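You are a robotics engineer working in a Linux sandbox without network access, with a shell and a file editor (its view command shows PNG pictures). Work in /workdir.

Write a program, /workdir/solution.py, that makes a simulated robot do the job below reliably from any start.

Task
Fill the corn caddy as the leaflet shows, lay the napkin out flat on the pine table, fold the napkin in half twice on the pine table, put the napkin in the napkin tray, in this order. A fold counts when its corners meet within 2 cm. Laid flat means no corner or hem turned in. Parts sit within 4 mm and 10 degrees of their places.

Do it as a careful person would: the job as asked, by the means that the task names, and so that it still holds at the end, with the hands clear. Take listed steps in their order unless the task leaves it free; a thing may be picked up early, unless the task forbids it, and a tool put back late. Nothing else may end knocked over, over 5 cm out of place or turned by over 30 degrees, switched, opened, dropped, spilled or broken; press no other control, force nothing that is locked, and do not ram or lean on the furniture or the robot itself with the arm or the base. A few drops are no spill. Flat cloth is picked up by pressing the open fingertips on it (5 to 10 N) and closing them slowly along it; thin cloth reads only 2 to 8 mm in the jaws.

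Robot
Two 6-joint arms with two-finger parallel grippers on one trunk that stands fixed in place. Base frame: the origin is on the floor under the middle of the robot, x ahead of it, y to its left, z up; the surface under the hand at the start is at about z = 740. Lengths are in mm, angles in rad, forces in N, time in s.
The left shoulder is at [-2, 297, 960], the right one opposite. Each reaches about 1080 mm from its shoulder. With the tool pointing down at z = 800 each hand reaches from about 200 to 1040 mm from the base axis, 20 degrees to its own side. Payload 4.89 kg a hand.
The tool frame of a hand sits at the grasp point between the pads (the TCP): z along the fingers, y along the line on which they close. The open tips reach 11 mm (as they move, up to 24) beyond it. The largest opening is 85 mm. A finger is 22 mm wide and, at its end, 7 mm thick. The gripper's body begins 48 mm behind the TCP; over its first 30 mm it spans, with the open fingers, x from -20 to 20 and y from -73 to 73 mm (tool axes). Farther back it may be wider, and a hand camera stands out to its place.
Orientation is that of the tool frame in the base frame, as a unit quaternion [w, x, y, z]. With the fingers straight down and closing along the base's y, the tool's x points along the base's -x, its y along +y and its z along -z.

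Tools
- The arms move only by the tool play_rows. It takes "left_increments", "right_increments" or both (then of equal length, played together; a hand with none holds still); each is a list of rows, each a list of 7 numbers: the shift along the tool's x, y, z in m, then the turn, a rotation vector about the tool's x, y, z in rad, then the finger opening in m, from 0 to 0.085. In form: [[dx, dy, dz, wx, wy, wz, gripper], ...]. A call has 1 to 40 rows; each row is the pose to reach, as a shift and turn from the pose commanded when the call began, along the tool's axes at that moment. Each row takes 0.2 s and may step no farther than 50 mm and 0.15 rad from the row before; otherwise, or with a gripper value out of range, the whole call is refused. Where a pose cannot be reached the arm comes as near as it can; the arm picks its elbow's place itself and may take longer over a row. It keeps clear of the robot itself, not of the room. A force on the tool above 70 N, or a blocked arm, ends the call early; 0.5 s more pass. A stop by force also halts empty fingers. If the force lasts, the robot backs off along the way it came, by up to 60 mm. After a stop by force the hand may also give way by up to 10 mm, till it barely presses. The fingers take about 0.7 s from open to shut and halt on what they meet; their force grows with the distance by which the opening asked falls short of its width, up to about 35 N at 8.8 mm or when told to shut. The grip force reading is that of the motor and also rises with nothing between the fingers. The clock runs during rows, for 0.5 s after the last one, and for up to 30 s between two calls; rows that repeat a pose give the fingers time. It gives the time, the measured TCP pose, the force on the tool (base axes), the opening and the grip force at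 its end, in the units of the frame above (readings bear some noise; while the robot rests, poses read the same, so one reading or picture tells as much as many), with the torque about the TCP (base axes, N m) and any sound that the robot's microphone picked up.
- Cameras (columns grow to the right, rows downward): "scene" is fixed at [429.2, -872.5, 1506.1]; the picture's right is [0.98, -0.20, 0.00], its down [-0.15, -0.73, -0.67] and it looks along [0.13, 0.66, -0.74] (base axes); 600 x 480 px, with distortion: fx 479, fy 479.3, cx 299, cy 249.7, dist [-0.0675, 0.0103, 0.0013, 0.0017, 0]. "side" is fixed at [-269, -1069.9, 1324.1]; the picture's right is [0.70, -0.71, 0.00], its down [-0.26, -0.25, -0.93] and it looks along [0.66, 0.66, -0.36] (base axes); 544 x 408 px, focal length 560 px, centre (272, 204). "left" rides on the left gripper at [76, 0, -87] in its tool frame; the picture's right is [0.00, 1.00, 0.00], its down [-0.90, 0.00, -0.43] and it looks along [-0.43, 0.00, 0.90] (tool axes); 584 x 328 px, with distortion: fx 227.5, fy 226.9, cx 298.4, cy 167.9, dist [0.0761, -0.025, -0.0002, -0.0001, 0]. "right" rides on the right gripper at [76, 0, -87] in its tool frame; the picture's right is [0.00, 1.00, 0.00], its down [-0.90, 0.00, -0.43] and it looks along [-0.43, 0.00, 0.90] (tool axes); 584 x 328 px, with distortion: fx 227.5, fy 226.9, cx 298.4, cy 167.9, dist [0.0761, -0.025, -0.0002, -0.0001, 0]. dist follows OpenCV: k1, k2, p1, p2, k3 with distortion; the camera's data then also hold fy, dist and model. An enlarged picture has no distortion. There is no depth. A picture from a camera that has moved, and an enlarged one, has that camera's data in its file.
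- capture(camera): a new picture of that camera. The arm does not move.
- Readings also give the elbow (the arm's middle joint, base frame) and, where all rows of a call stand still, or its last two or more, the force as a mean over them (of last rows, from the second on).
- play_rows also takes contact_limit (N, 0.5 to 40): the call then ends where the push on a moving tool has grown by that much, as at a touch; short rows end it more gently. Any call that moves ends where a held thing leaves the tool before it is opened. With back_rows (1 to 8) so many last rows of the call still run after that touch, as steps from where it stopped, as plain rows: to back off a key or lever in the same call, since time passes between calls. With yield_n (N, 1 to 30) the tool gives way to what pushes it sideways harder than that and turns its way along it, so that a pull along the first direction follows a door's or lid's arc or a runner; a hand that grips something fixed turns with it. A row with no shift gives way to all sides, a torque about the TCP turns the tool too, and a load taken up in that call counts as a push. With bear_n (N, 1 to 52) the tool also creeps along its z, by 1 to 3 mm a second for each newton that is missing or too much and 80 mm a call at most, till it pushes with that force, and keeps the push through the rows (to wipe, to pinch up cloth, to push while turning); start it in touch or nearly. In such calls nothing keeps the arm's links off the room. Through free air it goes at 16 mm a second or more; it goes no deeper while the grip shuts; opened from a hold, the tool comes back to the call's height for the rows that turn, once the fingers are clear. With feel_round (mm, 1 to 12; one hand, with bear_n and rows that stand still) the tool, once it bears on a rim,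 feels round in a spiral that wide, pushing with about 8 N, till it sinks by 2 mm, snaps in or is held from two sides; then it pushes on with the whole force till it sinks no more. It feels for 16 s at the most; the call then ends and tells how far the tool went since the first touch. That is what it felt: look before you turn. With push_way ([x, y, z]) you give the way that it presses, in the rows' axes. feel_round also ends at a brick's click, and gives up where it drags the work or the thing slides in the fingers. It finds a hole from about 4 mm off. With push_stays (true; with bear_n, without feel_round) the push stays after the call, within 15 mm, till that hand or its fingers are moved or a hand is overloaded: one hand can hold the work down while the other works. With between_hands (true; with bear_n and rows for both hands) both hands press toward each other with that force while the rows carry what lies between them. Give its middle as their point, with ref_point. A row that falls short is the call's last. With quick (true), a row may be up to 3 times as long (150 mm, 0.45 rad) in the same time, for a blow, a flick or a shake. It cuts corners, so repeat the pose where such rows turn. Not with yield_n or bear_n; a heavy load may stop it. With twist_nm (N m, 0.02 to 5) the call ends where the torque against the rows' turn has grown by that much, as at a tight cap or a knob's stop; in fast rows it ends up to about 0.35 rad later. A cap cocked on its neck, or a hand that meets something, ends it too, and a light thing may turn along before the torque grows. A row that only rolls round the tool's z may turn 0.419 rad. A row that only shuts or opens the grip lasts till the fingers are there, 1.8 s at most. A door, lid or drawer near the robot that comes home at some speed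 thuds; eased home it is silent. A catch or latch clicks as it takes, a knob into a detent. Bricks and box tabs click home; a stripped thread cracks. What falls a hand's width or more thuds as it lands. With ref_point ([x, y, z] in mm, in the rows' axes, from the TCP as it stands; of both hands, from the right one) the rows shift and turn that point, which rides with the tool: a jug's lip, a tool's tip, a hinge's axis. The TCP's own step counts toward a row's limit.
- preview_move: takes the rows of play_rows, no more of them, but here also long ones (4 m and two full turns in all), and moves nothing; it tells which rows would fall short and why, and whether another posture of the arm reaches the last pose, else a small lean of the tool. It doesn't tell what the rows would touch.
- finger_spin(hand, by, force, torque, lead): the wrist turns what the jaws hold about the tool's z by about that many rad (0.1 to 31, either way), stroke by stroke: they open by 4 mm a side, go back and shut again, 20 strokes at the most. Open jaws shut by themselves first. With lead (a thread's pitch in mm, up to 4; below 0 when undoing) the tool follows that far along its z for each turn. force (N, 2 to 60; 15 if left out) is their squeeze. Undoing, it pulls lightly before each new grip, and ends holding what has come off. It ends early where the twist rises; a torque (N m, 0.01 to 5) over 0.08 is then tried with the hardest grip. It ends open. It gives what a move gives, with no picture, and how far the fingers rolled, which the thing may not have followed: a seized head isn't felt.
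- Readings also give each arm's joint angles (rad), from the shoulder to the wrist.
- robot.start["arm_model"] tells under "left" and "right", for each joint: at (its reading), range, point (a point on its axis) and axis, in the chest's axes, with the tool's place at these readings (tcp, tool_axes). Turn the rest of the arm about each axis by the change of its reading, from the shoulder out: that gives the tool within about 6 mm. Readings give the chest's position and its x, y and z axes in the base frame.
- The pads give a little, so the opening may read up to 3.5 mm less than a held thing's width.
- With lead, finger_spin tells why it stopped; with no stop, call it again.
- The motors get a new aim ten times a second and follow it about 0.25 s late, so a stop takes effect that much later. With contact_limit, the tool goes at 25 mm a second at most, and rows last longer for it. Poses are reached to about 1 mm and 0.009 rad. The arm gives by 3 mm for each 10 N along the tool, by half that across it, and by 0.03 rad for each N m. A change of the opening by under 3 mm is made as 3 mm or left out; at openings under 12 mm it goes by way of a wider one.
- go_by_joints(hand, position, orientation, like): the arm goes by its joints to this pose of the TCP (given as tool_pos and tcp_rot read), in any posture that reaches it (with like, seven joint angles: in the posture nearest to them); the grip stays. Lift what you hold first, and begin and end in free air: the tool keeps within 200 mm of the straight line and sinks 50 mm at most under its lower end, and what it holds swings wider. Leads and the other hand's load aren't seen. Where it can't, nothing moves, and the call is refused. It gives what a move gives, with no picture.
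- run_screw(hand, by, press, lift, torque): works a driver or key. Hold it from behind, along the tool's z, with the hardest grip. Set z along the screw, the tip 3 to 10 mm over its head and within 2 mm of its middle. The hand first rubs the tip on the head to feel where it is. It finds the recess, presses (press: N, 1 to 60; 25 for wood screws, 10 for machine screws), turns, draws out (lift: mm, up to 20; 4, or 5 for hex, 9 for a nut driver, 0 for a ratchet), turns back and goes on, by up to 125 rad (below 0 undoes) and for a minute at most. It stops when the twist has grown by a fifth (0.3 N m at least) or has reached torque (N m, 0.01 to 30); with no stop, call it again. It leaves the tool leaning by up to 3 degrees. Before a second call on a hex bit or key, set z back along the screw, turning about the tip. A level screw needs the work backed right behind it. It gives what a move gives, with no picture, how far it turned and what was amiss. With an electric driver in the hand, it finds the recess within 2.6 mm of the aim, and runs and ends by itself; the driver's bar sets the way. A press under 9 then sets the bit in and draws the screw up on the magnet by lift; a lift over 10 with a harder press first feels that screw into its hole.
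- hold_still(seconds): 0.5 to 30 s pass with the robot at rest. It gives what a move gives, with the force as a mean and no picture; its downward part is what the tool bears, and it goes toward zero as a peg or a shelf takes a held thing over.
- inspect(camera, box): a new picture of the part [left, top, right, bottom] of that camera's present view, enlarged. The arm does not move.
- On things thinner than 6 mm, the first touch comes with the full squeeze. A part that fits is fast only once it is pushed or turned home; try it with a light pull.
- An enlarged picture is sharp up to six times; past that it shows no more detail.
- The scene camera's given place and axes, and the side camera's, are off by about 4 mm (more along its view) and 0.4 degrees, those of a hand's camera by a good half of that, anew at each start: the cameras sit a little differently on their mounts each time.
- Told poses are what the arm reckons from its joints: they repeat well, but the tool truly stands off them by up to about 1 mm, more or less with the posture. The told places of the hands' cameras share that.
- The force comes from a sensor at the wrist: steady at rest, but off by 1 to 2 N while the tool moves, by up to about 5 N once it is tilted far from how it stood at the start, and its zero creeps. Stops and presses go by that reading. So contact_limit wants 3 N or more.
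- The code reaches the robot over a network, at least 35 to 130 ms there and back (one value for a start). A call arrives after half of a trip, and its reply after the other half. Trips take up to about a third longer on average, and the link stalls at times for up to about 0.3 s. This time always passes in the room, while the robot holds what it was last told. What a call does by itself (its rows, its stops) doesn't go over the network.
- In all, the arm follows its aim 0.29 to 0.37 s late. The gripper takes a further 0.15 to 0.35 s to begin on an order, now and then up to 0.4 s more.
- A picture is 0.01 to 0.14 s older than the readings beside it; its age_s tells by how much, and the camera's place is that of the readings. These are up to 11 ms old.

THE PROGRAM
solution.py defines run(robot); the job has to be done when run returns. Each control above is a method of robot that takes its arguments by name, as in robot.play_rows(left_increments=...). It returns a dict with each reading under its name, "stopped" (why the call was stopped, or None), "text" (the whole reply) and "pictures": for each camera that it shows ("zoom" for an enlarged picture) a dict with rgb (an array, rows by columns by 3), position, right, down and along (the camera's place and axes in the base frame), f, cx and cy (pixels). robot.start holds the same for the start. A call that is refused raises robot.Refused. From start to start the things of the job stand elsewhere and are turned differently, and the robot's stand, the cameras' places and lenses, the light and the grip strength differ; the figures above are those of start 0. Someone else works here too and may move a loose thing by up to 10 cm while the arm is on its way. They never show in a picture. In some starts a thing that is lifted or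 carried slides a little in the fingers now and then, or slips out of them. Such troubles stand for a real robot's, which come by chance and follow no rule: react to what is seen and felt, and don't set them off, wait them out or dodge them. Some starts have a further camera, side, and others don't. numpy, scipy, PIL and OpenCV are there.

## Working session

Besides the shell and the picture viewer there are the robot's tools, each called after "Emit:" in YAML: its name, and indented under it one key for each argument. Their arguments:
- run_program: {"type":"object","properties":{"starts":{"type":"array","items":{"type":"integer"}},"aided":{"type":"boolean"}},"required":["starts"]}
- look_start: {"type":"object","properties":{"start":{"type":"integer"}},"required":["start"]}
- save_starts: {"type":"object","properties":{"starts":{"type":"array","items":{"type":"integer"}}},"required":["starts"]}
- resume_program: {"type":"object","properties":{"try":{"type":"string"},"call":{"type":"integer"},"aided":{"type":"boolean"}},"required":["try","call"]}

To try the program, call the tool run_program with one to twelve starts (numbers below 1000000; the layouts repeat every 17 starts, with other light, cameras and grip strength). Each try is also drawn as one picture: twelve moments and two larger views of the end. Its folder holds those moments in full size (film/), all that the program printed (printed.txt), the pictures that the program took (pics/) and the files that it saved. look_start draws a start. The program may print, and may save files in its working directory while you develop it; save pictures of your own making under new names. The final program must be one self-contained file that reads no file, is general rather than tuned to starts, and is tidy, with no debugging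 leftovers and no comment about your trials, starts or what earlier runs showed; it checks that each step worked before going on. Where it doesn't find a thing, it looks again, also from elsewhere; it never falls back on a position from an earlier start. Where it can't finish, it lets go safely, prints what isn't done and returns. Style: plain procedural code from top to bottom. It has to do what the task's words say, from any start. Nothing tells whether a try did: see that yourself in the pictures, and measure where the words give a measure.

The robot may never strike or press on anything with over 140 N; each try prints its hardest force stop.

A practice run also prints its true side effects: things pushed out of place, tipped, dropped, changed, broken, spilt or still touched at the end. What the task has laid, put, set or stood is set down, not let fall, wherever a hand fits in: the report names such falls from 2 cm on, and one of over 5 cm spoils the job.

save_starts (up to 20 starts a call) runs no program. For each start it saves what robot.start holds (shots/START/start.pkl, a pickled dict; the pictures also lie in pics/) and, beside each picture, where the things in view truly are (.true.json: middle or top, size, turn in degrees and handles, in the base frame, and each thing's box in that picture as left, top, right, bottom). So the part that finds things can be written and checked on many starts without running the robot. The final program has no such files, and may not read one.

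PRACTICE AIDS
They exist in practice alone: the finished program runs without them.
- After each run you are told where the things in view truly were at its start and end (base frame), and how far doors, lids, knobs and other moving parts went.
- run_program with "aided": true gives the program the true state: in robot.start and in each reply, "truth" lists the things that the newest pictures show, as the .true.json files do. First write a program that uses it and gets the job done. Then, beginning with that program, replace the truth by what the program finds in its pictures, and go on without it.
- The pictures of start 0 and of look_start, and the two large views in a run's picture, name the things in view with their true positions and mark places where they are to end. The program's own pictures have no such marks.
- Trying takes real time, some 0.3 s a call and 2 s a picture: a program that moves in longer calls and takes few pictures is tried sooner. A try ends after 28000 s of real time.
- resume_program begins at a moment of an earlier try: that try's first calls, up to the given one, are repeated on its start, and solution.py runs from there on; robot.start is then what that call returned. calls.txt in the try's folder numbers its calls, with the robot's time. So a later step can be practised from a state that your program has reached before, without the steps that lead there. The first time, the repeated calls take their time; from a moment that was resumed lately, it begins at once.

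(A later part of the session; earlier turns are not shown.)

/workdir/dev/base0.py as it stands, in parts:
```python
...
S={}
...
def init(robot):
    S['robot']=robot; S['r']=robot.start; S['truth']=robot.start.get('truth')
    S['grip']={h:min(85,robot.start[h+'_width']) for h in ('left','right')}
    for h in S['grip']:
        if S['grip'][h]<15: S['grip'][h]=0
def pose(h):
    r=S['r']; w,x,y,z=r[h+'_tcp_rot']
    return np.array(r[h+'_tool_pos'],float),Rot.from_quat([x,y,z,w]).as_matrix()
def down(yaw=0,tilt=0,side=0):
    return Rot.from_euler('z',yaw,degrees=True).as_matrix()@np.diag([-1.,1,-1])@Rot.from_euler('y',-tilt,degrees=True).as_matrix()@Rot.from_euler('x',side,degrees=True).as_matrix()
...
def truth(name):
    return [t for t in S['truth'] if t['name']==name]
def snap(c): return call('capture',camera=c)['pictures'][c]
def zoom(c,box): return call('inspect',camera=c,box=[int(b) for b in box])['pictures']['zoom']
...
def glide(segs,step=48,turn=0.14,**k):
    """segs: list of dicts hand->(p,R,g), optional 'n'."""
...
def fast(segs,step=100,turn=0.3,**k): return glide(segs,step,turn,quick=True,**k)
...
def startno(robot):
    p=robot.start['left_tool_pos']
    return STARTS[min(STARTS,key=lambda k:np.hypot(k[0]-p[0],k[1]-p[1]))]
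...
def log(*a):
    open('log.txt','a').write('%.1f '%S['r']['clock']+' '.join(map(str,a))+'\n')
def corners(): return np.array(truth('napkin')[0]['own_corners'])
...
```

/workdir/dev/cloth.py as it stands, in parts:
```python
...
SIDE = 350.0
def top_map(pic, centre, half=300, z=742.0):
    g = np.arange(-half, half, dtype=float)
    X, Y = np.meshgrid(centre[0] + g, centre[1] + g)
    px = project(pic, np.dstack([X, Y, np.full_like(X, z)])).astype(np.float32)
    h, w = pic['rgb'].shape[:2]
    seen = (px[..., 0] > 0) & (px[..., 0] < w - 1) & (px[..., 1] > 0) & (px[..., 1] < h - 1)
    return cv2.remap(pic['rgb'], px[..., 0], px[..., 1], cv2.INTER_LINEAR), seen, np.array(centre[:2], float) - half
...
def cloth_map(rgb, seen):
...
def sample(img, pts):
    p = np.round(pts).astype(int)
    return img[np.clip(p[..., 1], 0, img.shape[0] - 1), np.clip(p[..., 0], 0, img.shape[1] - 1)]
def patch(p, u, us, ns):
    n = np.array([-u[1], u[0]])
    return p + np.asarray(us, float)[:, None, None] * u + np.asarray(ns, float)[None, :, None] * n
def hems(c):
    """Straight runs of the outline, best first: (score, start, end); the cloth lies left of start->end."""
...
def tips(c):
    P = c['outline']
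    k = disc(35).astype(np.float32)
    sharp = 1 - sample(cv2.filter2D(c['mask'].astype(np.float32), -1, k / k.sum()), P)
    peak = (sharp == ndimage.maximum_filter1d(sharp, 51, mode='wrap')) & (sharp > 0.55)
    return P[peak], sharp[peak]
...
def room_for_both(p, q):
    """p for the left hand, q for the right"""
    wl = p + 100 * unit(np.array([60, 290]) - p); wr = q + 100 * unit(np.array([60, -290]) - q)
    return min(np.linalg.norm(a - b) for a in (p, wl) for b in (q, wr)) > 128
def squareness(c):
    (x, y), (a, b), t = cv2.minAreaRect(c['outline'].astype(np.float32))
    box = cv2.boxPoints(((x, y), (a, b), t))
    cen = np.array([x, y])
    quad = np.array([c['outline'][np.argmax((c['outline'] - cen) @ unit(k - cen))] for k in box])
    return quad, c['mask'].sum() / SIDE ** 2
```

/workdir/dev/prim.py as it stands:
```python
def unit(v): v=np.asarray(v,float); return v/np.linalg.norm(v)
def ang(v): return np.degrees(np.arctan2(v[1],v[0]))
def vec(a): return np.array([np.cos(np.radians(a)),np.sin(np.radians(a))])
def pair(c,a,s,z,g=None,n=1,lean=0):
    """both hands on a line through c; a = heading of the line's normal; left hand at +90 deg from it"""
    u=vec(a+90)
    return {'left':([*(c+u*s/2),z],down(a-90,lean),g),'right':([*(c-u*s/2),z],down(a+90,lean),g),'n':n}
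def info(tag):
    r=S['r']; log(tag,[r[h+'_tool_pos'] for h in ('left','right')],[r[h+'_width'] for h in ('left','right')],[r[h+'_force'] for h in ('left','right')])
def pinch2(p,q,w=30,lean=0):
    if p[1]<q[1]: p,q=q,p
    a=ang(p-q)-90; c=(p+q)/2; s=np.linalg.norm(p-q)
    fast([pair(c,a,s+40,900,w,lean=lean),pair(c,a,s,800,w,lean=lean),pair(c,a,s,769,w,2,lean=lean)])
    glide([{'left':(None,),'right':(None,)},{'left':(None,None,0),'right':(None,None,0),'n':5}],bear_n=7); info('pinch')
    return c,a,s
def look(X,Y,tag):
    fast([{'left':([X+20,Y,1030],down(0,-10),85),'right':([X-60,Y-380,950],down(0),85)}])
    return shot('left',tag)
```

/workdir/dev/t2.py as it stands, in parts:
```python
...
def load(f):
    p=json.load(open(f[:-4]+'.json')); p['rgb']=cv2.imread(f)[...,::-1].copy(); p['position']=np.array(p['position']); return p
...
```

```bash
cd /workdir; cat > dev/e6.py <<'E'
BASE={'left':np.array([60.,420]),'right':np.array([60.,-420])}
H=('left','right')
def info(tag):
    r=S['r']; log(tag,[np.round(r[h+'_tool_pos'],0).astype(int).tolist() for h in H],[r[h+'_width'] for h in H])
def wrap(a): return (a+180)%360-180
def held(): return [S['r'][h+'_width']>0.5 for h in H]
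def view(at,tag):
    fast([{'left':([S['X']-30,S['Y']+300,1000],down(-70),85),'right':([at[0],at[1]-52,1153],down(90),85)},{'right':(None,),'n':1}])
    pic=zoom('right',[105,0,490,216])
    n=truth('napkin')
    rgb,seen,o=top_map(pic,at); c=cloth_map(rgb,seen); c['o']=o; c['rgb']=rgb
    S['k']+=1
    np.savez_compressed('map%02d.npz'%S['k'],rgb=rgb,seen=seen,o=o,true=np.array(n[0]['own_corners']) if n else 0,open=n[0]['lies_open'] if n else 0)
    if n: log('VIEW',S['k'],tag,np.array(n[0]['own_corners']).astype(int).tolist(),n[0]['lies_open'],'area %.2f'%(c['mask'].sum()/SIDE**2))
    return c
def hold_near(c, p, u, w):
    cand = (p + np.dstack(np.meshgrid(np.arange(-70, 71, 2), np.arange(-70, 71, 2)))).reshape(-1, 2)
    feet = patch(np.zeros(2), u, [-9, 0, 9], [-w/2-8, -w/2, 0, w/2, w/2+8]).reshape(-1, 2)
    cover = sample(c['mask'], cand[:, None] + feet).mean(1)
    return cand[np.argmax(cover * 200 - np.linalg.norm(cand - p, axis=1))]
def hands_for(p,q):
    out=[]
    for l,r in ((p,q),(q,p)):
        a=wrap(ang(l-r)-90)
        far=max(np.linalg.norm(l-BASE['left']),np.linalg.norm(r-BASE['right']))
        if -93<=a<=112 and far<885 and room_for_both(l,r): out.append((abs(a)+far/10,l,r))
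    return min(out,key=lambda e:e[0])[1:] if out else None
def shut(hands,w,force,rate):
    glide([{h:(None,) for h in hands},{**{h:(None,None,0) for h in hands},'n':int(w/rate)}],bear_n=force)
def pinch_pair(l,r,tag,retry_dirs,z=769):
    w,force,rate=S['V']
    a=wrap(ang(l-r)-90); c=(l+r)/2; s=np.linalg.norm(l-r)
    fast([pair(c,a,max(s,240),900,w),pair(c,a,s,830,w),pair(c,a,s,z,w,2)])
    if max(np.linalg.norm(pose(h)[0][:2]-p) for h,p in zip(H,(l,r)))>6:
        info('SHORT'); fast([pair(c,a,max(s,240),900,w)]); return None
    shut(H,w,force,rate); info('pinch '+tag)
    for k in (1,2,3):
        miss=[i for i in (0,1) if not held()[i]]
        if not miss: break
        at={H[i]:(l,r)[i]+retry_dirs[i]*7*k for i in miss}; w2=w+6*k
        glide([{h:([*p,z+12],) for h,p in at.items()},{**{h:(None,None,w2) for h in at},'n':3},{**{h:([*p,z],) for h,p in at.items()},'n':2}])
        shut(list(at),w2,force,rate); info('retry')
    l,r=[pose(h)[0][:2] for h in H]
    return (l+r)/2,wrap(ang(l-r)-90),np.linalg.norm(l-r)
def go(segs,**k):
    r=glide(segs,**k)
    return not r['stopped'] and all(held())
def let_go():
    glide([{**{h:(None,None,50) for h in H},'n':3},{h:(pose(h)[0]+[0,0,100],) for h in H}])
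def bail():
    """one or both hands lost the cloth"""
    info('LOST'); hs=[h for h,k in zip(H,held()) if k]
    if hs and pose(hs[0])[0][2]>850:
        h=hs[0]; o=H[1-H.index(h)]; sg=1 if h=='left' else -1
        z=pose(h)[0][2]; X,Y=S['X'],S['Y']
        fast([{o:([X-30,Y-sg*330,1080],down(sg*70),85),h:([X-130,Y,1200],down(-sg*90))}])
        glide([{h:([X+220,Y,790],)},{h:([X+230,Y,770],)}])
    elif hs:
        glide([{h:([*pose(h)[0][:2],770],) for h in hs}])
    let_go()
def release(c,a,s,lead,press):
    w=S['V'][0]; n=vec(a)*lead; z=S.get('z0',0)
    if press:
        glide([pair(c,a,s,765+z,0,1),pair(c+n*(w/2),a,s,764+z,w+4,int(w/6)),pair(c+n*(w/2+4),a,s+14,763.5+z,w+4,3),pair(c+n*(w/2+4),a,s+14,860,w+4,2)])
    else:
        glide([pair(c+n*8,a,s,768+z,w+4,3),pair(c+n*8,a,s,768+z,w+4,1),pair(c+n*8,a,s,860,w+4,2)])
def spread(l,r,inside,kind):
    E,Y=S['E'],S['Y']
    u=unit(l-r); n=np.array([u[1],-u[0]]); n=n*np.sign((inside-l)@n)
    got=pinch_pair(l,r,kind,(unit(n-u*.7),unit(n+u*.7)))
    if got is None: return None
    c,a,s=got
    if not all(held()): bail(); return None
    way=1 if n@vec(a)>0 else -1
    x0=E+415 if way>0 else max(E+30,300); x1=x0-way*365
    P=lambda x:np.array([x,Y]); xh=min(x0,700); top=1125 if kind=='clean' else 1190
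    if not go([pair(c+n*20,a,s-4,830,n=2)]): bail(); return None
    mid=c+n*90; mid[0]=np.clip(mid[0],320,720)
    if not go([pair(mid,a*.7,s-4,1060),pair(P(xh),0,max(s-6,150),top)],step=70,turn=.22,quick=True): bail(); return None
    if kind=='tips':
        glide([pair(P(xh),0,345,top)],contact_limit=3); info('stretch')
        s=np.linalg.norm(pose('left')[0]-pose('right')[0])-8
        if not all(held()): bail(); return None
    if kind!='clean':
        if not go([pair(P(xh),0,s-30,top-90),pair(P(xh),0,s,top),pair(P(xh),0,s,top,n=1)],step=100,quick=True): bail(); return None
    if not go([pair(P(x0),0,s,1110,n=2),pair(P(x1+way*40),0,s,790),pair(P(x1),0,s,768,n=2)]): bail(); return None
    release(P(x1),0,s,-way,S['press'])
    return P(x1)
def choose(c,last):
    o=c['o']; cen=np.array(ndimage.center_of_mass(c['mask']))[::-1]; w=S['V'][0]
    area=c['mask'].sum()/SIDE**2
    if area>0.33:
        best=None
        for sc,a,b,fit in hems(c):
            u=unit(b-a); n=np.array([-u[1],u[0]])
            if last is not None and abs((a+b)[0]/2+o[0]-last[0])<60 and abs(u[1])>0.8: sc*=0.5
            if abs(u[1])<0.6: sc*=0.9
            if best is not None and sc<=best[0]: continue
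            p,q=hold_near(c,a+14*u+(w/2+9)*n,u,w),hold_near(c,b-14*u+(w/2+9)*n,u,w)
            lr=hands_for(p+o,q+o)
            if lr: best=(sc,lr,np.linalg.norm(b-a),fit)
        if best and best[0]>90:
            log('hem',round(best[0]),round(best[2]),round(best[3],2)); return *best[1],cen+o,'clean' if best[2]>SIDE-25 and best[3]>.9 else 'hem' if best[3]>.9 else 'tips'
    T,sh=tips(c); best=None
    for i in range(len(T)):
        for j in range(i):
            u=unit(T[i]-T[j]); n=np.array([-u[1],u[0]]); n*=np.sign((cen-T[i])@n)
            p,q=hold_near(c,T[i],u,w),hold_near(c,T[j],u,w)
            lr=hands_for(p+o,q+o)
            if not lr: continue
            bulge=-((c['outline']-T[i])@n).min()
            sc=sh[i]+sh[j]-bulge/200+np.random.rand()*.05
            if best is None or sc>best[0]: best=(sc,lr,bulge)
    log('tips',len(T),best and (round(float(best[0]),2),round(best[2])))
    return *best[1],cen+o,'tips'
def gaps(tag):
    k=corners()[:,:2]; log('GAPS',tag,[round(float(np.linalg.norm(k[i]-k[j]))) for i,j in ((0,1),(2,3),(1,2),(3,0),(0,2),(1,3))])
def fold(c,axis,tag):
    quad,_=squareness(c); quad=quad+c['o']
    mids=(quad+np.roll(quad,-1,0))/2
    k=0 if abs(unit(mids[0]-mids[2])[axis])>abs(unit(mids[1]-mids[3])[axis]) else 1
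    p,q=mids[k],mids[k+2]; u=unit(q-p); half=np.linalg.norm(mids[1-k]-mids[3-k])/2
    lr=hands_for(p+u*16,q-u*16)
    if not lr: log('no hands',p,q); return False
    u=unit(lr[0]-lr[1])
    got=pinch_pair(*lr,tag,(-u,u))
    if got is None: return False
    m,a,s=got
    if not all(held()): bail(); return False
    mid=np.array([m[0],S['Y']]); a2=0 if axis==1 else 90*np.sign(a); n=vec(a2)
    way=1 if axis==1 else -1*np.sign(n[1])*np.sign(-a2)
    if axis==0: way=-1 if a2>0 else 1; way=way*np.sign(n[1])*np.sign(n[1]); way=1
    st=mid+way*n*(half/2+25); en=st-way*n*(half+20)
    if not go([pair(m,a,s,800),pair(m,a,s,765+half+10),pair(st,a2,s,765+half+15,n=2),pair(st,a2,s,765+half+15,n=2)]): bail(); return False
    info('hang'); snap('scene')
    if not go([pair(en+way*n*25,a2,s,785),pair(en,a2,s,769,n=2)]): bail(); return False
    glide([pair(en,a2,s,769,24,3),pair(en,a2,s,769,24),pair(en,a2,s,860,24,2)])
    return True
def to_tray(c):
    w=S['V'][0]
    quad,_=squareness(c); quad=quad+c['o']; cen=quad.mean(0)
    p,q=quad[np.argsort(quad[:,0])[:2]]; u=unit(q-p); n=np.array([u[1],-u[0]]); n*=np.sign(n[0])
    d=(np.linalg.norm(p-q)-142)/2
    lr=hands_for(p+u*d+n*(w/2+2),q-u*d+n*(w/2+2))
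    if not lr: log('no hands',p,q); return False
    got=pinch_pair(*lr,'tray',(n,n),772)
    if got is None: return False
    m,a,s=got
    if not all(held()): bail(); return False
    T=S['tray']; a2=wrap(T['yaw']+90); n2=vec(a2); t=np.array(T['top'][:2])
    st=t+n2*100; en=t-n2*70
    if not go([pair(m+n*20,a,s,820),pair(m+n*70,a,s,975),pair(st,a2,s,975),pair(st,a2,s,965,n=2)]): bail(); return False
    info('hang'); snap('scene')
    if not go([pair(st-n2*25,a2,s,925),pair(en+n2*25,a2,s,796),pair(en,a2,s,778,n=2)]): info('LOST')
    glide([pair(en,a2,s,778,24,3),pair(en,a2,s,778,24),pair(en,a2,s,880,24,2)])
    fast([{'right':([S['X'],S['Y']-200,1000],down(90),85),'left':([t[0],t[1]+52,1050],down(-90),85)},{'left':(None,),'n':1}])
    zoom('left',[105,0,490,216]); gaps('tray'); log(corners().astype(int).tolist(),t)
def run(robot):
    init(robot); no=startno(robot); t0=time.time(); S['k']=0
    i=[0,2,3,6,7,8,10,11,12,13,14,16].index(no)
    S['V']=[(30,10,3.3),(44,7,4),(56,7,5)][i%3]; S['press']=(i//3)%2; log('V',S['V'],S['press'])
    T=truth('pine table')[0]['top']; S['E']=T[0]-395
    b=truth('seasoning board')[0]
    fast([{'left':([S['E']+230,T[1]+450,1150],down(0),85),'right':([S['E']+230,T[1]-150,1150],down(0),85)},{'right':(None,),'n':1}])
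    snap('right'); snap('left')
    tr=[t for t in truth('napkin tray') if 'top' in t]; S['tray']=tr[0]
    y1=(tr[0]['top'][1]-110*(abs(np.cos(np.radians(tr[0]['yaw'])))+abs(np.sin(np.radians(tr[0]['yaw']))))-8)
    S['Y']=(b['centre'][1]+120+y1)/2; S['X']=S['E']+230
    at=np.array([S['X'],S['Y']]); last=None
    for k in range(6):
        c=view(at,'pass%d'%k)
        if truth('napkin')[0]['lies_open']>=0.92 or k==5 or time.time()-t0>900: break
        last=spread(*choose(c,last))
    if truth('napkin')[0]['lies_open']>=0.92:
        ok=fold(c,0,'f1'); c=view(at,'fold1'); gaps('f1')
        if ok:
            ok=fold(c,1,'f2'); c=view(at,'fold2'); gaps('f2')
            if ok: to_tray(c)
    log('real',time.time()-t0)
E
cat dev/base0.py dev/cam.py dev/prim.py dev/cloth.py dev/e6.py > solution.py; python3 -c "
import ast;ast.parse(open('solution.py').read())"; python3 - <<'E'
import json
d=json.load(open('/workdir/shots/0/pics/000_scene.true.json'))
for t in (d if isinstance(d,list) else d.get('things',d)):
    print({k:v for k,v in t.items() if k not in('box',)})
E
```

```text
{'name': 'corn caddy', 'centre': [457.0, -394.0, 756.0], 'size': [200.0, 140.0, 32.0], 'yaw': -80.0, 'tilt': 0, 'foot_top_z': [740.0, 772.0]}
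{'name': 'salt shaker', 'centre': [637.0, -401.0, 784.0], 'size': [34.0, 34.0, 65.0], 'yaw': -165.0, 'tilt': 0, 'foot_top_z': [752.0, 817.0]}
{'name': 'chili shaker', 'centre': [744.0, -370.0, 772.0], 'size': [34.0, 34.0, 65.0], 'yaw': 136.0, 'tilt': 0, 'foot_top_z': [740.0, 805.0]}
{'name': 'lavender shaker', 'centre': [703.0, -433.0, 784.0], 'size': [34.0, 34.0, 65.0], 'yaw': -21.0, 'tilt': 0, 'foot_top_z': [752.0, 817.0]}
{'name': 'butter cup', 'centre': [595.0, -543.0, 760.0], 'size': [50.0, 50.0, 40.0], 'yaw': -45.0, 'tilt': 0, 'foot_top_z': [740.0, 780.0]}
{'name': 'butter cup lid', 'centre': [684.0, -265.0, 764.0], 'size': [50.0, 50.0, 25.0], 'yaw': 136.0, 'tilt': 0, 'foot_top_z': [752.0, 777.0]}
{'name': 'corn holder', 'centre': [783.0, -440.0, 749.0], 'size': [18.0, 18.0, 67.0], 'yaw': 35.0, 'tilt': 90, 'foot_top_z': [738.0, 761.0]}
{'name': 'corn holder', 'centre': [624.0, -292.0, 761.0], 'size': [18.0, 18.0, 67.0], 'yaw': 129.0, 'tilt': 90, 'foot_top_z': [752.0, 770.0]}
{'name': 'napkin', 'centre': [598.0, -34.0, 761.0], 'corners': [[533.0, -131.0, 741.0], [658.0, -109.0, 745.0], [651.0, 100.0, 746.0], [576.0, 65.0, 741.0]], 'top_z': 803.0, 'own_corners': [[598.0, -128.0, 741.0], [509.0, -51.0, 741.0], [674.0, 66.0, 742.0], [656.0, -24.0, 777.0]], 'lies_open': 0.22}
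{'name': 'pine table', 'top': [748.0, -240.0, 740.0], 'size': [1590.0, 790.0], 'yaw': 90.0}
{'name': 'napkin tray', 'top': [516.0, 309.0, 746.0], 'size': [223.0, 223.0], 'yaw': -96.0}
{'name': 'seasoning board', 'centre': [643.0, -370.0, 758.0], 'size': [230.0, 145.0, 37.0], 'yaw': -90.0, 'tilt': 0, 'foot_top_z': [740.0, 777.0]}
{'name': 'napkin tray', 'centre': [516.0, 309.0, 755.0], 'size': [235.0, 235.0, 30.0], 'yaw': -96.0, 'tilt': 0, 'foot_top_z': [740.0, 770.0]}
```

Emit:
run_program:
  starts: [0,2,3,6,7,8,10,11,12,13,14,16]
  aided: true

```text
start 0: the program ran to its end; ended at 148 s after 56 calls; force stops 0; side effects: none; picture: runs/009_start0/film.png
truly, at the start (base frame, mm): corn caddy middle [457.0, -394.0, 756.0], turned -80.0 degrees; salt shaker middle [637.0, -401.0, 784.0], turned -165.0 degrees; chili shaker middle [744.0, -370.0, 772.0], turned 136.0 degrees; lavender shaker middle [703.0, -433.0, 784.0], turned -21.0 degrees; butter cup middle [595.0, -543.0, 760.0], turned -45.0 degrees; butter cup lid middle [684.0, -265.0, 764.0], turned 136.0 degrees; corn holder middle [783.0, -440.0, 749.0], turned 35.0 degrees; corn holder middle [624.0, -292.0, 761.0], turned 129.0 degrees; napkin middle [598.0, -34.0, 761.0], its own corners [[598.0, -128.0, 741.0], [509.0, -51.0, 741.0], [674.0, 66.0, 742.0], [656.0, -24.0, 777.0]], 22% lying open; pine table top [748.0, -240.0, 740.0], turned 90.0 degrees; napkin tray top [516.0, 309.0, 746.0], turned -96.0 degrees; seasoning board middle [643.0, -370.0, 758.0], turned -90.0 degrees; napkin tray middle [516.0, 309.0, 755.0], turned -96.0 degrees
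truly, at the end (base frame, mm): corn caddy middle [457.0, -394.0, 756.0], turned -80.0 degrees; salt shaker middle [637.0, -401.0, 784.0], turned -165.0 degrees; chili shaker middle [744.0, -370.0, 772.0], turned 136.0 degrees; lavender shaker middle [703.0, -433.0, 784.0], turned -21.0 degrees; butter cup middle [595.0, -543.0, 760.0], turned -45.0 degrees; butter cup lid middle [684.0, -265.0, 764.0], turned 136.0 degrees; corn holder middle [783.0, -440.0, 749.0], turned 35.0 degrees; corn holder middle [624.0, -292.0, 761.0], turned 129.0 degrees; napkin middle [726.0, -69.0, 755.0], its own corners [[730.0, -9.0, 741.0], [722.0, -2.0, 748.0], [696.0, -1.0, 741.0], [743.0, -19.0, 741.0]], 19% lying open; pine table top [748.0, -240.0, 740.0], turned 90.0 degrees; napkin tray top [516.0, 309.0, 746.0], turned -96.0 degrees; caddy leaflet middle [983.0, -308.0, 873.0], turned -92.0 degrees; seasoning board middle [643.0, -370.0, 758.0], turned -90.0 degrees

start 2: the program ran to its end; ended at 92 s after 35 calls; force stops 0; side effects: none; picture: runs/009_start2/film.png
truly, at the start (base frame, mm): corn caddy middle [462.0, -391.0, 756.0], turned -82.0 degrees; salt shaker middle [621.0, -593.0, 772.0], turned 46.0 degrees; chili shaker middle [593.0, -480.0, 784.0], turned 62.0 degrees; lavender shaker middle [707.0, -560.0, 772.0], turned 18.0 degrees; butter cup middle [605.0, -403.0, 772.0], turned 66.0 degrees; butter cup lid middle [683.0, -328.0, 764.0], turned -88.0 degrees; corn holder middle [699.0, -492.0, 761.0], turned 121.0 degrees; corn holder middle [553.0, -552.0, 749.0], turned -88.0 degrees; napkin middle [646.0, -129.0, 761.0], its own corners [[636.0, -254.0, 741.0], [584.0, -163.0, 741.0], [700.0, -27.0, 742.0],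 [650.0, -105.0, 784.0]], 22% lying open; pine table top [748.0, -290.0, 740.0], turned 90.0 degrees; napkin tray top [514.0, 229.0, 746.0], turned -94.0 degrees; seasoning board middle [643.0, -420.0, 758.0], turned -90.0 degrees; napkin tray middle [514.0, 229.0, 755.0], turned -94.0 degrees
truly, at the end (base frame, mm): corn caddy middle [462.0, -391.0, 756.0], turned -82.0 degrees; salt shaker middle [621.0, -593.0, 772.0], turned 46.0 degrees; chili shaker middle [593.0, -480.0, 784.0], turned 62.0 degrees; lavender shaker middle [707.0, -560.0, 772.0], turned 18.0 degrees; butter cup middle [605.0, -403.0, 772.0], turned 66.0 degrees; butter cup lid middle [683.0, -328.0, 764.0], turned -88.0 degrees; corn holder middle [699.0, -492.0, 761.0], turned 121.0 degrees; corn holder middle [553.0, -552.0, 749.0], turned -88.0 degrees; napkin middle [653.0, -127.0, 746.0], its own corners [[774.0, -289.0, 741.0], [550.0, -289.0, 752.0], [469.0, 20.0, 741.0], [750.0, 38.0, 751.0]], 69% lying open; pine table top [748.0, -290.0, 740.0], turned 90.0 degrees; napkin tray top [514.0, 229.0, 746.0], turned -94.0 degrees; napkin tray middle [514.0, 229.0, 755.0], turned -94.0 degrees

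start 3: the program ran to its end; ended at 106 s after 42 calls; force stops 0; side effects: none; picture: runs/009_start3/film.png
truly, at the start (base frame, mm): corn caddy middle [456.0, -397.0, 756.0], turned -91.0 degrees; salt shaker middle [674.0, -576.0, 757.0], turned 177.0 degrees; chili shaker middle [750.0, -474.0, 772.0], turned -11.0 degrees; lavender shaker middle [596.0, -561.0, 772.0], turned 15.0 degrees; butter cup middle [702.0, -383.0, 772.0], turned 4.0 degrees; butter cup lid middle [598.0, -371.0, 764.0], turned -93.0 degrees; corn holder middle [666.0, -323.0, 761.0], turned 38.0 degrees; corn holder middle [633.0, -320.0, 761.0], turned -23.0 degrees; napkin middle [586.0, -90.0, 761.0], its own corners [[578.0, -178.0, 741.0], [508.0, -97.0, 741.0], [652.0, 10.0, 741.0], [605.0, -73.0, 793.0]], 22% lying open; pine table top [748.0, -290.0, 740.0], turned 90.0 degrees; napkin tray top [521.0, 263.0, 746.0], turned -92.0 degrees; napkin tray middle [521.0, 263.0, 755.0], turned -92.0 degrees; seasoning board middle [632.0, -408.0, 758.0], turned -93.0 degrees
truly, at the end (base frame, mm): corn caddy middle [456.0, -397.0, 756.0], turned -91.0 degrees; salt shaker middle [674.0, -576.0, 757.0], turned 177.0 degrees; chili shaker middle [750.0, -474.0, 772.0], turned -11.0 degrees; lavender shaker middle [596.0, -561.0, 772.0], turned 15.0 degrees; butter cup middle [702.0, -383.0, 772.0], turned 4.0 degrees; butter cup lid middle [598.0, -371.0, 764.0], turned -93.0 degrees; corn holder middle [666.0, -323.0, 761.0], turned 38.0 degrees; corn holder middle [633.0, -320.0, 761.0], turned -23.0 degrees; napkin middle [621.0, -62.0, 742.0], its own corners [[767.0, -242.0, 741.0], [452.0, -230.0, 749.0], [454.0, 119.0, 741.0], [788.0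, 93.0, 741.0]], 89% lying open; pine table top [748.0, -290.0, 740.0], turned 90.0 degrees; napkin tray top [521.0, 263.0, 746.0], turned -92.0 degrees; napkin tray middle [521.0, 263.0, 755.0], turned -92.0 degrees

start 6: the program ran to its end; ended at 128 s after 54 calls; force stops 0; side effects: none; picture: runs/009_start6/film.png
truly, at the start (base frame, mm): corn caddy middle [451.0, -397.0, 756.0], turned -90.0 degrees; salt shaker middle [656.0, -258.0, 784.0], turned -19.0 degrees; chili shaker middle [723.0, -317.0, 772.0], turned 26.0 degrees; lavender shaker middle [750.0, -404.0, 772.0], turned -144.0 degrees; butter cup middle [662.0, -544.0, 760.0], turned 94.0 degrees; butter cup lid middle [593.0, -319.0, 764.0], turned -93.0 degrees; corn holder middle [586.0, -385.0, 761.0], turned 107.0 degrees; corn holder middle [671.0, -318.0, 761.0], turned -155.0 degrees; napkin middle [597.0, -68.0, 762.0], its own corners [[567.0, -167.0, 741.0], [513.0, -74.0, 741.0], [678.0, -2.0, 745.0], [604.0, -77.0, 802.0]], 22% lying open; pine table top [748.0, -240.0, 740.0], turned 90.0 degrees; napkin tray top [507.0, 288.0, 746.0], turned -81.0 degrees; seasoning board middle [628.0, -357.0, 758.0], turned -93.0 degrees; napkin tray middle [507.0, 288.0, 755.0], turned -81.0 degrees
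truly, at the end (base frame, mm): corn caddy middle [451.0, -397.0, 756.0], turned -90.0 degrees; salt shaker middle [656.0, -258.0, 784.0], turned -19.0 degrees; chili shaker middle [723.0, -317.0, 772.0], turned 26.0 degrees; lavender shaker middle [750.0, -404.0, 772.0], turned -144.0 degrees; butter cup middle [662.0, -544.0, 760.0], turned 94.0 degrees; butter cup lid middle [593.0, -319.0, 764.0], turned -93.0 degrees; corn holder middle [586.0, -385.0, 761.0], turned 107.0 degrees; corn holder middle [671.0, -318.0, 761.0], turned -155.0 degrees; napkin middle [540.0, -41.0, 743.0], its own corners [[372.0, 54.0, 744.0], [369.0, 27.0, 746.0], [714.0, 40.0, 741.0], [717.0, 35.0, 741.0]], 50% lying open; pine table top [748.0, -240.0, 740.0], turned 90.0 degrees; napkin tray top [507.0, 288.0, 746.0], turned -81.0 degrees; napkin tray middle [507.0, 288.0, 755.0], turned -81.0 degrees

start 7: the program ran to its end; ended at 127 s after 46 calls; force stops 0; side effects: none; picture: runs/009_start7/film.png
truly, at the start (base frame, mm): corn caddy middle [497.0, -351.0, 756.0], turned -95.0 degrees; salt shaker middle [735.0, -291.0, 784.0], turned -165.0 degrees; chili shaker middle [582.0, -479.0, 757.0], turned -91.0 degrees; lavender shaker middle [813.0, -413.0, 772.0], turned -62.0 degrees; butter cup middle [657.0, -406.0, 772.0], turned -90.0 degrees; butter cup lid middle [657.0, -334.0, 764.0], turned -90.0 degrees; corn holder middle [685.0, -537.0, 749.0], turned 82.0 degrees; corn holder middle [787.0, -295.0, 749.0], turned -23.0 degrees; napkin middle [669.0, -66.0, 761.0], its own corners [[677.0, -168.0, 741.0], [585.0, -100.0, 741.0], [731.0, 40.0, 741.0], [752.0, -67.0, 747.0]], 23% lying open; pine table top [798.0, -240.0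, 740.0], turned 90.0 degrees; napkin tray top [552.0, 272.0, 746.0], turned -95.0 degrees; napkin tray middle [552.0, 272.0, 755.0], turned -95.0 degrees; seasoning board middle [693.0, -370.0, 758.0], turned -90.0 degrees
truly, at the end (base frame, mm): corn caddy middle [518.0, -340.0, 756.0], turned -102.0 degrees; salt shaker middle [735.0, -291.0, 784.0], turned -165.0 degrees; chili shaker middle [582.0, -479.0, 757.0], turned -91.0 degrees; lavender shaker middle [813.0, -413.0, 772.0], turned -62.0 degrees; butter cup middle [657.0, -406.0, 772.0], turned -90.0 degrees; butter cup lid middle [657.0, -334.0, 764.0], turned -90.0 degrees; corn holder middle [685.0, -537.0, 749.0], turned 82.0 degrees; corn holder middle [787.0, -295.0, 749.0], turned -23.0 degrees; napkin middle [582.0, -58.0, 744.0], its own corners [[753.0, 25.0, 741.0], [406.0, -17.0, 741.0], [409.0, 13.0, 741.0], [743.0, 15.0, 745.0]], 49% lying open; pine table top [798.0, -240.0, 740.0], turned 90.0 degrees; napkin tray top [552.0, 272.0, 746.0], turned -95.0 degrees; napkin tray middle [552.0, 272.0, 755.0], turned -95.0 degrees

start 8: the program ran to its end; ended at 119 s after 43 calls; force stops 0; side effects: none; picture: runs/009_start8/film.png
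truly, at the start (base frame, mm): corn caddy middle [472.0, -400.0, 756.0], turned -92.0 degrees; salt shaker middle [608.0, -372.0, 784.0], turned -64.0 degrees; chili shaker middle [602.0, -594.0, 757.0], turned -179.0 degrees; lavender shaker middle [754.0, -399.0, 772.0], turned 116.0 degrees; butter cup middle [607.0, -456.0, 772.0], turned -90.0 degrees; butter cup lid middle [719.0, -579.0, 752.0], turned 63.0 degrees; corn holder middle [667.0, -368.0, 761.0], turned 153.0 degrees; corn holder middle [744.0, -470.0, 749.0], turned 127.0 degrees; napkin middle [567.0, -50.0, 760.0], its own corners [[557.0, -134.0, 741.0], [492.0, -54.0, 741.0], [646.0, 49.0, 742.0], [585.0, -38.0, 793.0]], 23% lying open; pine table top [748.0, -290.0, 740.0], turned 90.0 degrees; napkin tray top [535.0, 238.0, 746.0], turned -67.0 degrees; seasoning board middle [643.0, -420.0, 758.0], turned -90.0 degrees; napkin tray middle [535.0, 238.0, 755.0], turned -67.0 degrees
truly, at the end (base frame, mm): corn caddy middle [472.0, -400.0, 756.0], turned -92.0 degrees; salt shaker middle [608.0, -372.0, 784.0], turned -64.0 degrees; chili shaker middle [602.0, -594.0, 757.0], turned -179.0 degrees; lavender shaker middle [754.0, -399.0, 772.0], turned 116.0 degrees; butter cup middle [607.0, -456.0, 772.0], turned -90.0 degrees; butter cup lid middle [719.0, -579.0, 752.0], turned 63.0 degrees; corn holder middle [667.0, -368.0, 761.0], turned 153.0 degrees; corn holder middle [744.0, -470.0, 749.0], turned 127.0 degrees; napkin middle [520.0, -91.0, 743.0], its own corners [[698.0, 75.0, 741.0], [672.0, -272.0, 750.0], [405.0, -254.0, 741.0], [369.0, 76.0, 741.0]], 85% lying open; pine table top [748.0, -290.0, 740.0], turned 90.0 degrees; napkin tray top [535.0, 238.0, 746.0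], turned -67.0 degrees; napkin tray middle [535.0, 238.0, 755.0], turned -67.0 degrees

start 10: the program ran to its end; ended at 106 s after 44 calls; force stops 1, the hardest at 70 N; side effects: none; picture: runs/009_start10/film.png
truly, at the start (base frame, mm): corn caddy middle [369.0, -424.0, 756.0], turned -89.0 degrees; salt shaker middle [605.0, -366.0, 784.0], turned 150.0 degrees; chili shaker middle [678.0, -463.0, 772.0], turned -117.0 degrees; lavender shaker middle [599.0, -581.0, 757.0], turned 6.0 degrees; butter cup middle [552.0, -458.0, 772.0], turned 149.0 degrees; butter cup lid middle [502.0, -385.0, 764.0], turned -84.0 degrees; corn holder middle [462.0, -602.0, 749.0], turned 146.0 degrees; corn holder middle [563.0, -562.0, 749.0], turned 127.0 degrees; napkin middle [580.0, -84.0, 763.0], its own corners [[577.0, -181.0, 741.0], [503.0, -107.0, 741.0], [643.0, 3.0, 741.0], [589.0, -79.0, 803.0]], 22% lying open; pine table top [648.0, -290.0, 740.0], turned 90.0 degrees; napkin tray top [435.0, 234.0, 746.0], turned -71.0 degrees; seasoning board middle [542.0, -417.0, 758.0], turned -84.0 degrees; napkin tray middle [435.0, 234.0, 755.0], turned -71.0 degrees
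truly, at the end (base frame, mm): corn caddy middle [369.0, -424.0, 756.0], turned -89.0 degrees; salt shaker middle [605.0, -366.0, 784.0], turned 150.0 degrees; chili shaker middle [678.0, -463.0, 772.0], turned -117.0 degrees; lavender shaker middle [599.0, -581.0, 757.0], turned 6.0 degrees; butter cup middle [552.0, -458.0, 772.0], turned 149.0 degrees; butter cup lid middle [502.0, -385.0, 764.0], turned -84.0 degrees; corn holder middle [462.0, -602.0, 749.0], turned 146.0 degrees; corn holder middle [563.0, -562.0, 749.0], turned 127.0 degrees; napkin middle [582.0, -70.0, 744.0], its own corners [[614.0, -304.0, 743.0], [405.0, -73.0, 750.0], [632.0, 149.0, 741.0], [510.0, -55.0, 741.0]], 53% lying open; pine table top [648.0, -290.0, 740.0], turned 90.0 degrees; napkin tray top [435.0, 234.0, 746.0], turned -71.0 degrees; napkin tray middle [435.0, 234.0, 755.0], turned -71.0 degrees

start 11: the program ran to its end; ended at 80 s after 33 calls; force stops 0; side effects: none; picture: runs/009_start11/film.png
truly, at the start (base frame, mm): corn caddy middle [318.0, -331.0, 756.0], turned -94.0 degrees; salt shaker middle [531.0, -254.0, 784.0], turned -120.0 degrees; chili shaker middle [612.0, -430.0, 757.0], turned 89.0 degrees; lavender shaker middle [621.0, -239.0, 772.0], turned -121.0 degrees; butter cup middle [464.0, -509.0, 760.0], turned 149.0 degrees; butter cup lid middle [447.0, -366.0, 764.0], turned -73.0 degrees; corn holder middle [664.0, -298.0, 749.0], turned 21.0 degrees; corn holder middle [520.0, -413.0, 761.0], turned -135.0 degrees; napkin middle [439.0, 38.0, 761.0], its own corners [[450.0, -60.0, 741.0], [362.0, 9.0, 741.0], [498.0, 124.0, 741.0], [488.0, 30.0, 796.0]], 24% lying open; pine table top [598.0, -190.0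, 740.0], turned 90.0 degrees; napkin tray top [349.0, 335.0, 746.0], turned -83.0 degrees; seasoning board middle [491.0, -327.0, 758.0], turned -92.0 degrees; caddy leaflet middle [808.0, -222.0, 873.0], turned -86.0 degrees; blue t-shirt middle [588.0, -816.0, 768.0], its own corners (two of the hem, then the upper outer ends) [[525.0, -798.0, 742.0], [554.0, -885.0, 742.0], [584.0, -912.0, 741.0], [544.0, -733.0, 741.0]], the middle of its top edge [688.0, -837.0, 742.0], 20% lying open
truly, at the end (base frame, mm): corn caddy middle [318.0, -331.0, 756.0], turned -94.0 degrees; salt shaker middle [531.0, -254.0, 784.0], turned -120.0 degrees; chili shaker middle [612.0, -430.0, 757.0], turned 89.0 degrees; lavender shaker middle [621.0, -239.0, 772.0], turned -121.0 degrees; butter cup middle [464.0, -509.0, 760.0], turned 149.0 degrees; butter cup lid middle [447.0, -366.0, 764.0], turned -73.0 degrees; corn holder middle [664.0, -298.0, 749.0], turned 21.0 degrees; corn holder middle [520.0, -413.0, 761.0], turned -135.0 degrees; napkin middle [529.0, -37.0, 753.0], its own corners [[621.0, 60.0, 746.0], [435.0, -63.0, 771.0], [354.0, -27.0, 741.0], [520.0, 22.0, 745.0]], 28% lying open; pine table top [598.0, -190.0, 740.0], turned 90.0 degrees; napkin tray top [349.0, 335.0, 746.0], turned -83.0 degrees; napkin tray middle [349.0, 335.0, 755.0], turned -83.0 degrees

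start 12: the program ran to its end; ended at 113 s after 42 calls; force stops 0; side effects: none; picture: runs/009_start12/film.png
truly, at the start (base frame, mm): corn caddy middle [443.0, -436.0, 756.0], turned -91.0 degrees; salt shaker middle [755.0, -520.0, 772.0], turned -110.0 degrees; chili shaker middle [747.0, -326.0, 772.0], turned -155.0 degrees; lavender shaker middle [649.0, -314.0, 784.0], turned 10.0 degrees; butter cup middle [673.0, -515.0, 772.0], turned 60.0 degrees; butter cup lid middle [759.0, -394.0, 752.0], turned -75.0 degrees; corn holder middle [549.0, -490.0, 749.0], turned -2.0 degrees; corn holder middle [703.0, -448.0, 761.0], turned 104.0 degrees; napkin middle [639.0, -51.0, 761.0], its own corners [[621.0, -141.0, 741.0], [557.0, -45.0, 741.0], [719.0, 14.0, 741.0], [663.0, -45.0, 782.0]], 22% lying open; pine table top [748.0, -290.0, 740.0], turned 90.0 degrees; napkin tray top [537.0, 252.0, 746.0], turned -90.0 degrees; seasoning board middle [643.0, -420.0, 758.0], turned -90.0 degrees; napkin tray middle [537.0, 252.0, 755.0], turned -90.0 degrees
truly, at the end (base frame, mm): corn caddy middle [443.0, -436.0, 756.0], turned -91.0 degrees; salt shaker middle [755.0, -520.0, 772.0], turned -110.0 degrees; chili shaker middle [747.0, -326.0, 772.0], turned -155.0 degrees; lavender shaker middle [649.0, -314.0, 784.0], turned 10.0 degrees; butter cup middle [673.0, -515.0, 772.0], turned 60.0 degrees; butter cup lid middle [759.0, -394.0, 752.0], turned -75.0 degrees; corn holder middle [549.0, -490.0, 749.0], turned -2.0 degrees; corn holder middle [703.0, -448.0, 761.0], turned 104.0 degrees; napkin middle [518.0, -85.0, 744.0], its own corners [[395.0, -271.0, 741.0], [366.0, 69.0, 741.0], [683.0, 85.0, 741.0],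 [627.0, -214.0, 741.0]], 75% lying open; pine table top [748.0, -290.0, 740.0], turned 90.0 degrees; napkin tray top [537.0, 252.0, 746.0], turned -90.0 degrees; napkin tray middle [537.0, 252.0, 755.0], turned -90.0 degrees

start 13: the program ran to its end; ended at 110 s after 37 calls; force stops 0; side effects: none; picture: runs/009_start13/film.png
truly, at the start (base frame, mm): corn caddy middle [356.0, -407.0, 756.0], turned -84.0 degrees; salt shaker middle [560.0, -371.0, 784.0], turned -120.0 degrees; chili shaker middle [591.0, -501.0, 784.0], turned 148.0 degrees; lavender shaker middle [504.0, -457.0, 784.0], turned 128.0 degrees; butter cup middle [673.0, -355.0, 760.0], turned 153.0 degrees; butter cup lid middle [656.0, -441.0, 752.0], turned -14.0 degrees; corn holder middle [547.0, -555.0, 749.0], turned 71.0 degrees; corn holder middle [485.0, -355.0, 761.0], turned -56.0 degrees; napkin middle [518.0, -53.0, 762.0], its own corners [[496.0, -134.0, 741.0], [435.0, -51.0, 741.0], [605.0, 16.0, 741.0], [528.0, -65.0, 801.0]], 22% lying open; pine table top [648.0, -290.0, 740.0], turned 90.0 degrees; napkin tray top [436.0, 259.0, 746.0], turned -90.0 degrees; seasoning board middle [527.0, -409.0, 758.0], turned -91.0 degrees; napkin tray middle [436.0, 259.0, 755.0], turned -90.0 degrees
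truly, at the end (base frame, mm): corn caddy middle [356.0, -407.0, 756.0], turned -84.0 degrees; salt shaker middle [560.0, -371.0, 784.0], turned -120.0 degrees; chili shaker middle [591.0, -501.0, 784.0], turned 148.0 degrees; lavender shaker middle [504.0, -457.0, 784.0], turned 128.0 degrees; butter cup middle [673.0, -355.0, 760.0], turned 153.0 degrees; butter cup lid middle [656.0, -441.0, 752.0], turned -14.0 degrees; corn holder middle [547.0, -555.0, 749.0], turned 71.0 degrees; corn holder middle [485.0, -355.0, 761.0], turned -56.0 degrees; napkin middle [522.0, -83.0, 753.0], its own corners [[335.0, -107.0, 741.0], [537.0, -81.0, 740.0], [686.0, -45.0, 741.0], [482.0, -23.0, 752.0]], 29% lying open; pine table top [648.0, -290.0, 740.0], turned 90.0 degrees; napkin tray top [436.0, 263.0, 746.0], turned -90.0 degrees; napkin tray middle [436.0, 263.0, 755.0], turned -90.0 degrees

start 14: the program ran to its end; ended at 111 s after 43 calls; force stops 0; side effects: none; picture: runs/009_start14/film.png
truly, at the start (base frame, mm): corn caddy middle [348.0, -305.0, 756.0], turned -85.0 degrees; salt shaker middle [538.0, -462.0, 772.0], turned -68.0 degrees; chili shaker middle [674.0, -233.0, 772.0], turned 150.0 degrees; lavender shaker middle [495.0, -272.0, 784.0], turned 7.0 degrees; butter cup middle [564.0, -353.0, 772.0], turned 122.0 degrees; butter cup lid middle [678.0, -393.0, 752.0], turned 172.0 degrees; corn holder middle [597.0, -267.0, 761.0], turned -16.0 degrees; corn holder middle [460.0, -381.0, 751.0], turned 16.0 degrees; napkin middle [558.0, 48.0, 759.0], its own corners [[532.0, -73.0, 741.0], [474.0, 31.0, 741.0], [631.0, 128.0, 741.0], [570.0, 65.0, 791.0]], 23% lying open; pine table top [648.0, -190.0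, 740.0], turned 90.0 degrees; napkin tray top [388.0, 362.0, 746.0], turned -88.0 degrees; seasoning board middle [551.0, -317.0, 758.0], turned -92.0 degrees; caddy leaflet middle [868.0, -239.0, 873.0], turned -90.0 degrees; napkin tray middle [388.0, 362.0, 755.0], turned -88.0 degrees
truly, at the end (base frame, mm): corn caddy middle [348.0, -305.0, 756.0], turned -85.0 degrees; salt shaker middle [538.0, -462.0, 772.0], turned -68.0 degrees; chili shaker middle [674.0, -233.0, 772.0], turned 150.0 degrees; lavender shaker middle [495.0, -272.0, 784.0], turned 7.0 degrees; butter cup middle [564.0, -353.0, 772.0], turned 122.0 degrees; butter cup lid middle [678.0, -393.0, 752.0], turned 172.0 degrees; corn holder middle [597.0, -267.0, 761.0], turned -16.0 degrees; corn holder middle [460.0, -381.0, 751.0], turned 16.0 degrees; napkin middle [538.0, 36.0, 753.0], its own corners [[685.0, 23.0, 756.0], [458.0, 23.0, 746.0], [321.0, 34.0, 741.0], [534.0, 2.0, 741.0]], 26% lying open; pine table top [648.0, -190.0, 740.0], turned 90.0 degrees; napkin tray top [388.0, 362.0, 746.0], turned -88.0 degrees; napkin tray middle [388.0, 362.0, 755.0], turned -88.0 degrees

start 16: the program ran to its end; ended at 134 s after 53 calls; force stops 0; side effects: none; picture: runs/009_start16/film.png
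truly, at the start (base frame, mm): corn caddy middle [394.0, -413.0, 756.0], turned -86.0 degrees; salt shaker middle [685.0, -452.0, 772.0], turned -47.0 degrees; chili shaker middle [535.0, -577.0, 772.0], turned -37.0 degrees; lavender shaker middle [566.0, -461.0, 784.0], turned 82.0 degrees; butter cup middle [720.0, -371.0, 760.0], turned 39.0 degrees; butter cup lid middle [535.0, -362.0, 764.0], turned 133.0 degrees; corn holder middle [627.0, -307.0, 761.0], turned -101.0 degrees; corn holder middle [610.0, -452.0, 761.0], turned -175.0 degrees; napkin middle [498.0, -70.0, 762.0], its own corners [[470.0, -162.0, 741.0], [439.0, -85.0, 741.0], [588.0, -22.0, 742.0], [530.0, -66.0, 787.0]], 22% lying open; pine table top [698.0, -290.0, 740.0], turned 90.0 degrees; napkin tray top [442.0, 249.0, 746.0], turned -85.0 degrees; seasoning board middle [593.0, -417.0, 758.0], turned -92.0 degrees; napkin tray middle [442.0, 249.0, 755.0], turned -85.0 degrees
truly, at the end (base frame, mm): corn caddy middle [394.0, -413.0, 756.0], turned -86.0 degrees; salt shaker middle [685.0, -452.0, 772.0], turned -47.0 degrees; chili shaker middle [535.0, -577.0, 772.0], turned -37.0 degrees; lavender shaker middle [566.0, -461.0, 784.0], turned 82.0 degrees; butter cup middle [720.0, -371.0, 760.0], turned 39.0 degrees; butter cup lid middle [535.0, -362.0, 764.0], turned 133.0 degrees; corn holder middle [627.0, -307.0, 761.0], turned -101.0 degrees; corn holder middle [610.0, -452.0, 761.0], turned -175.0 degrees; napkin middle [580.0, -96.0, 743.0], its own corners [[408.0, -278.0, 741.0], [419.0, 80.0, 741.0], [689.0, 88.0, 741.0], [758.0, -252.0, 742.0]], 86% lying open; pine table top [698.0, -290.0, 740.0], turned 90.0 degrees; napkin tray top [442.0, 249.0, 746.0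], turned -85.0 degrees; napkin tray middle [442.0, 249.0, 755.0], turned -85.0 degrees
```

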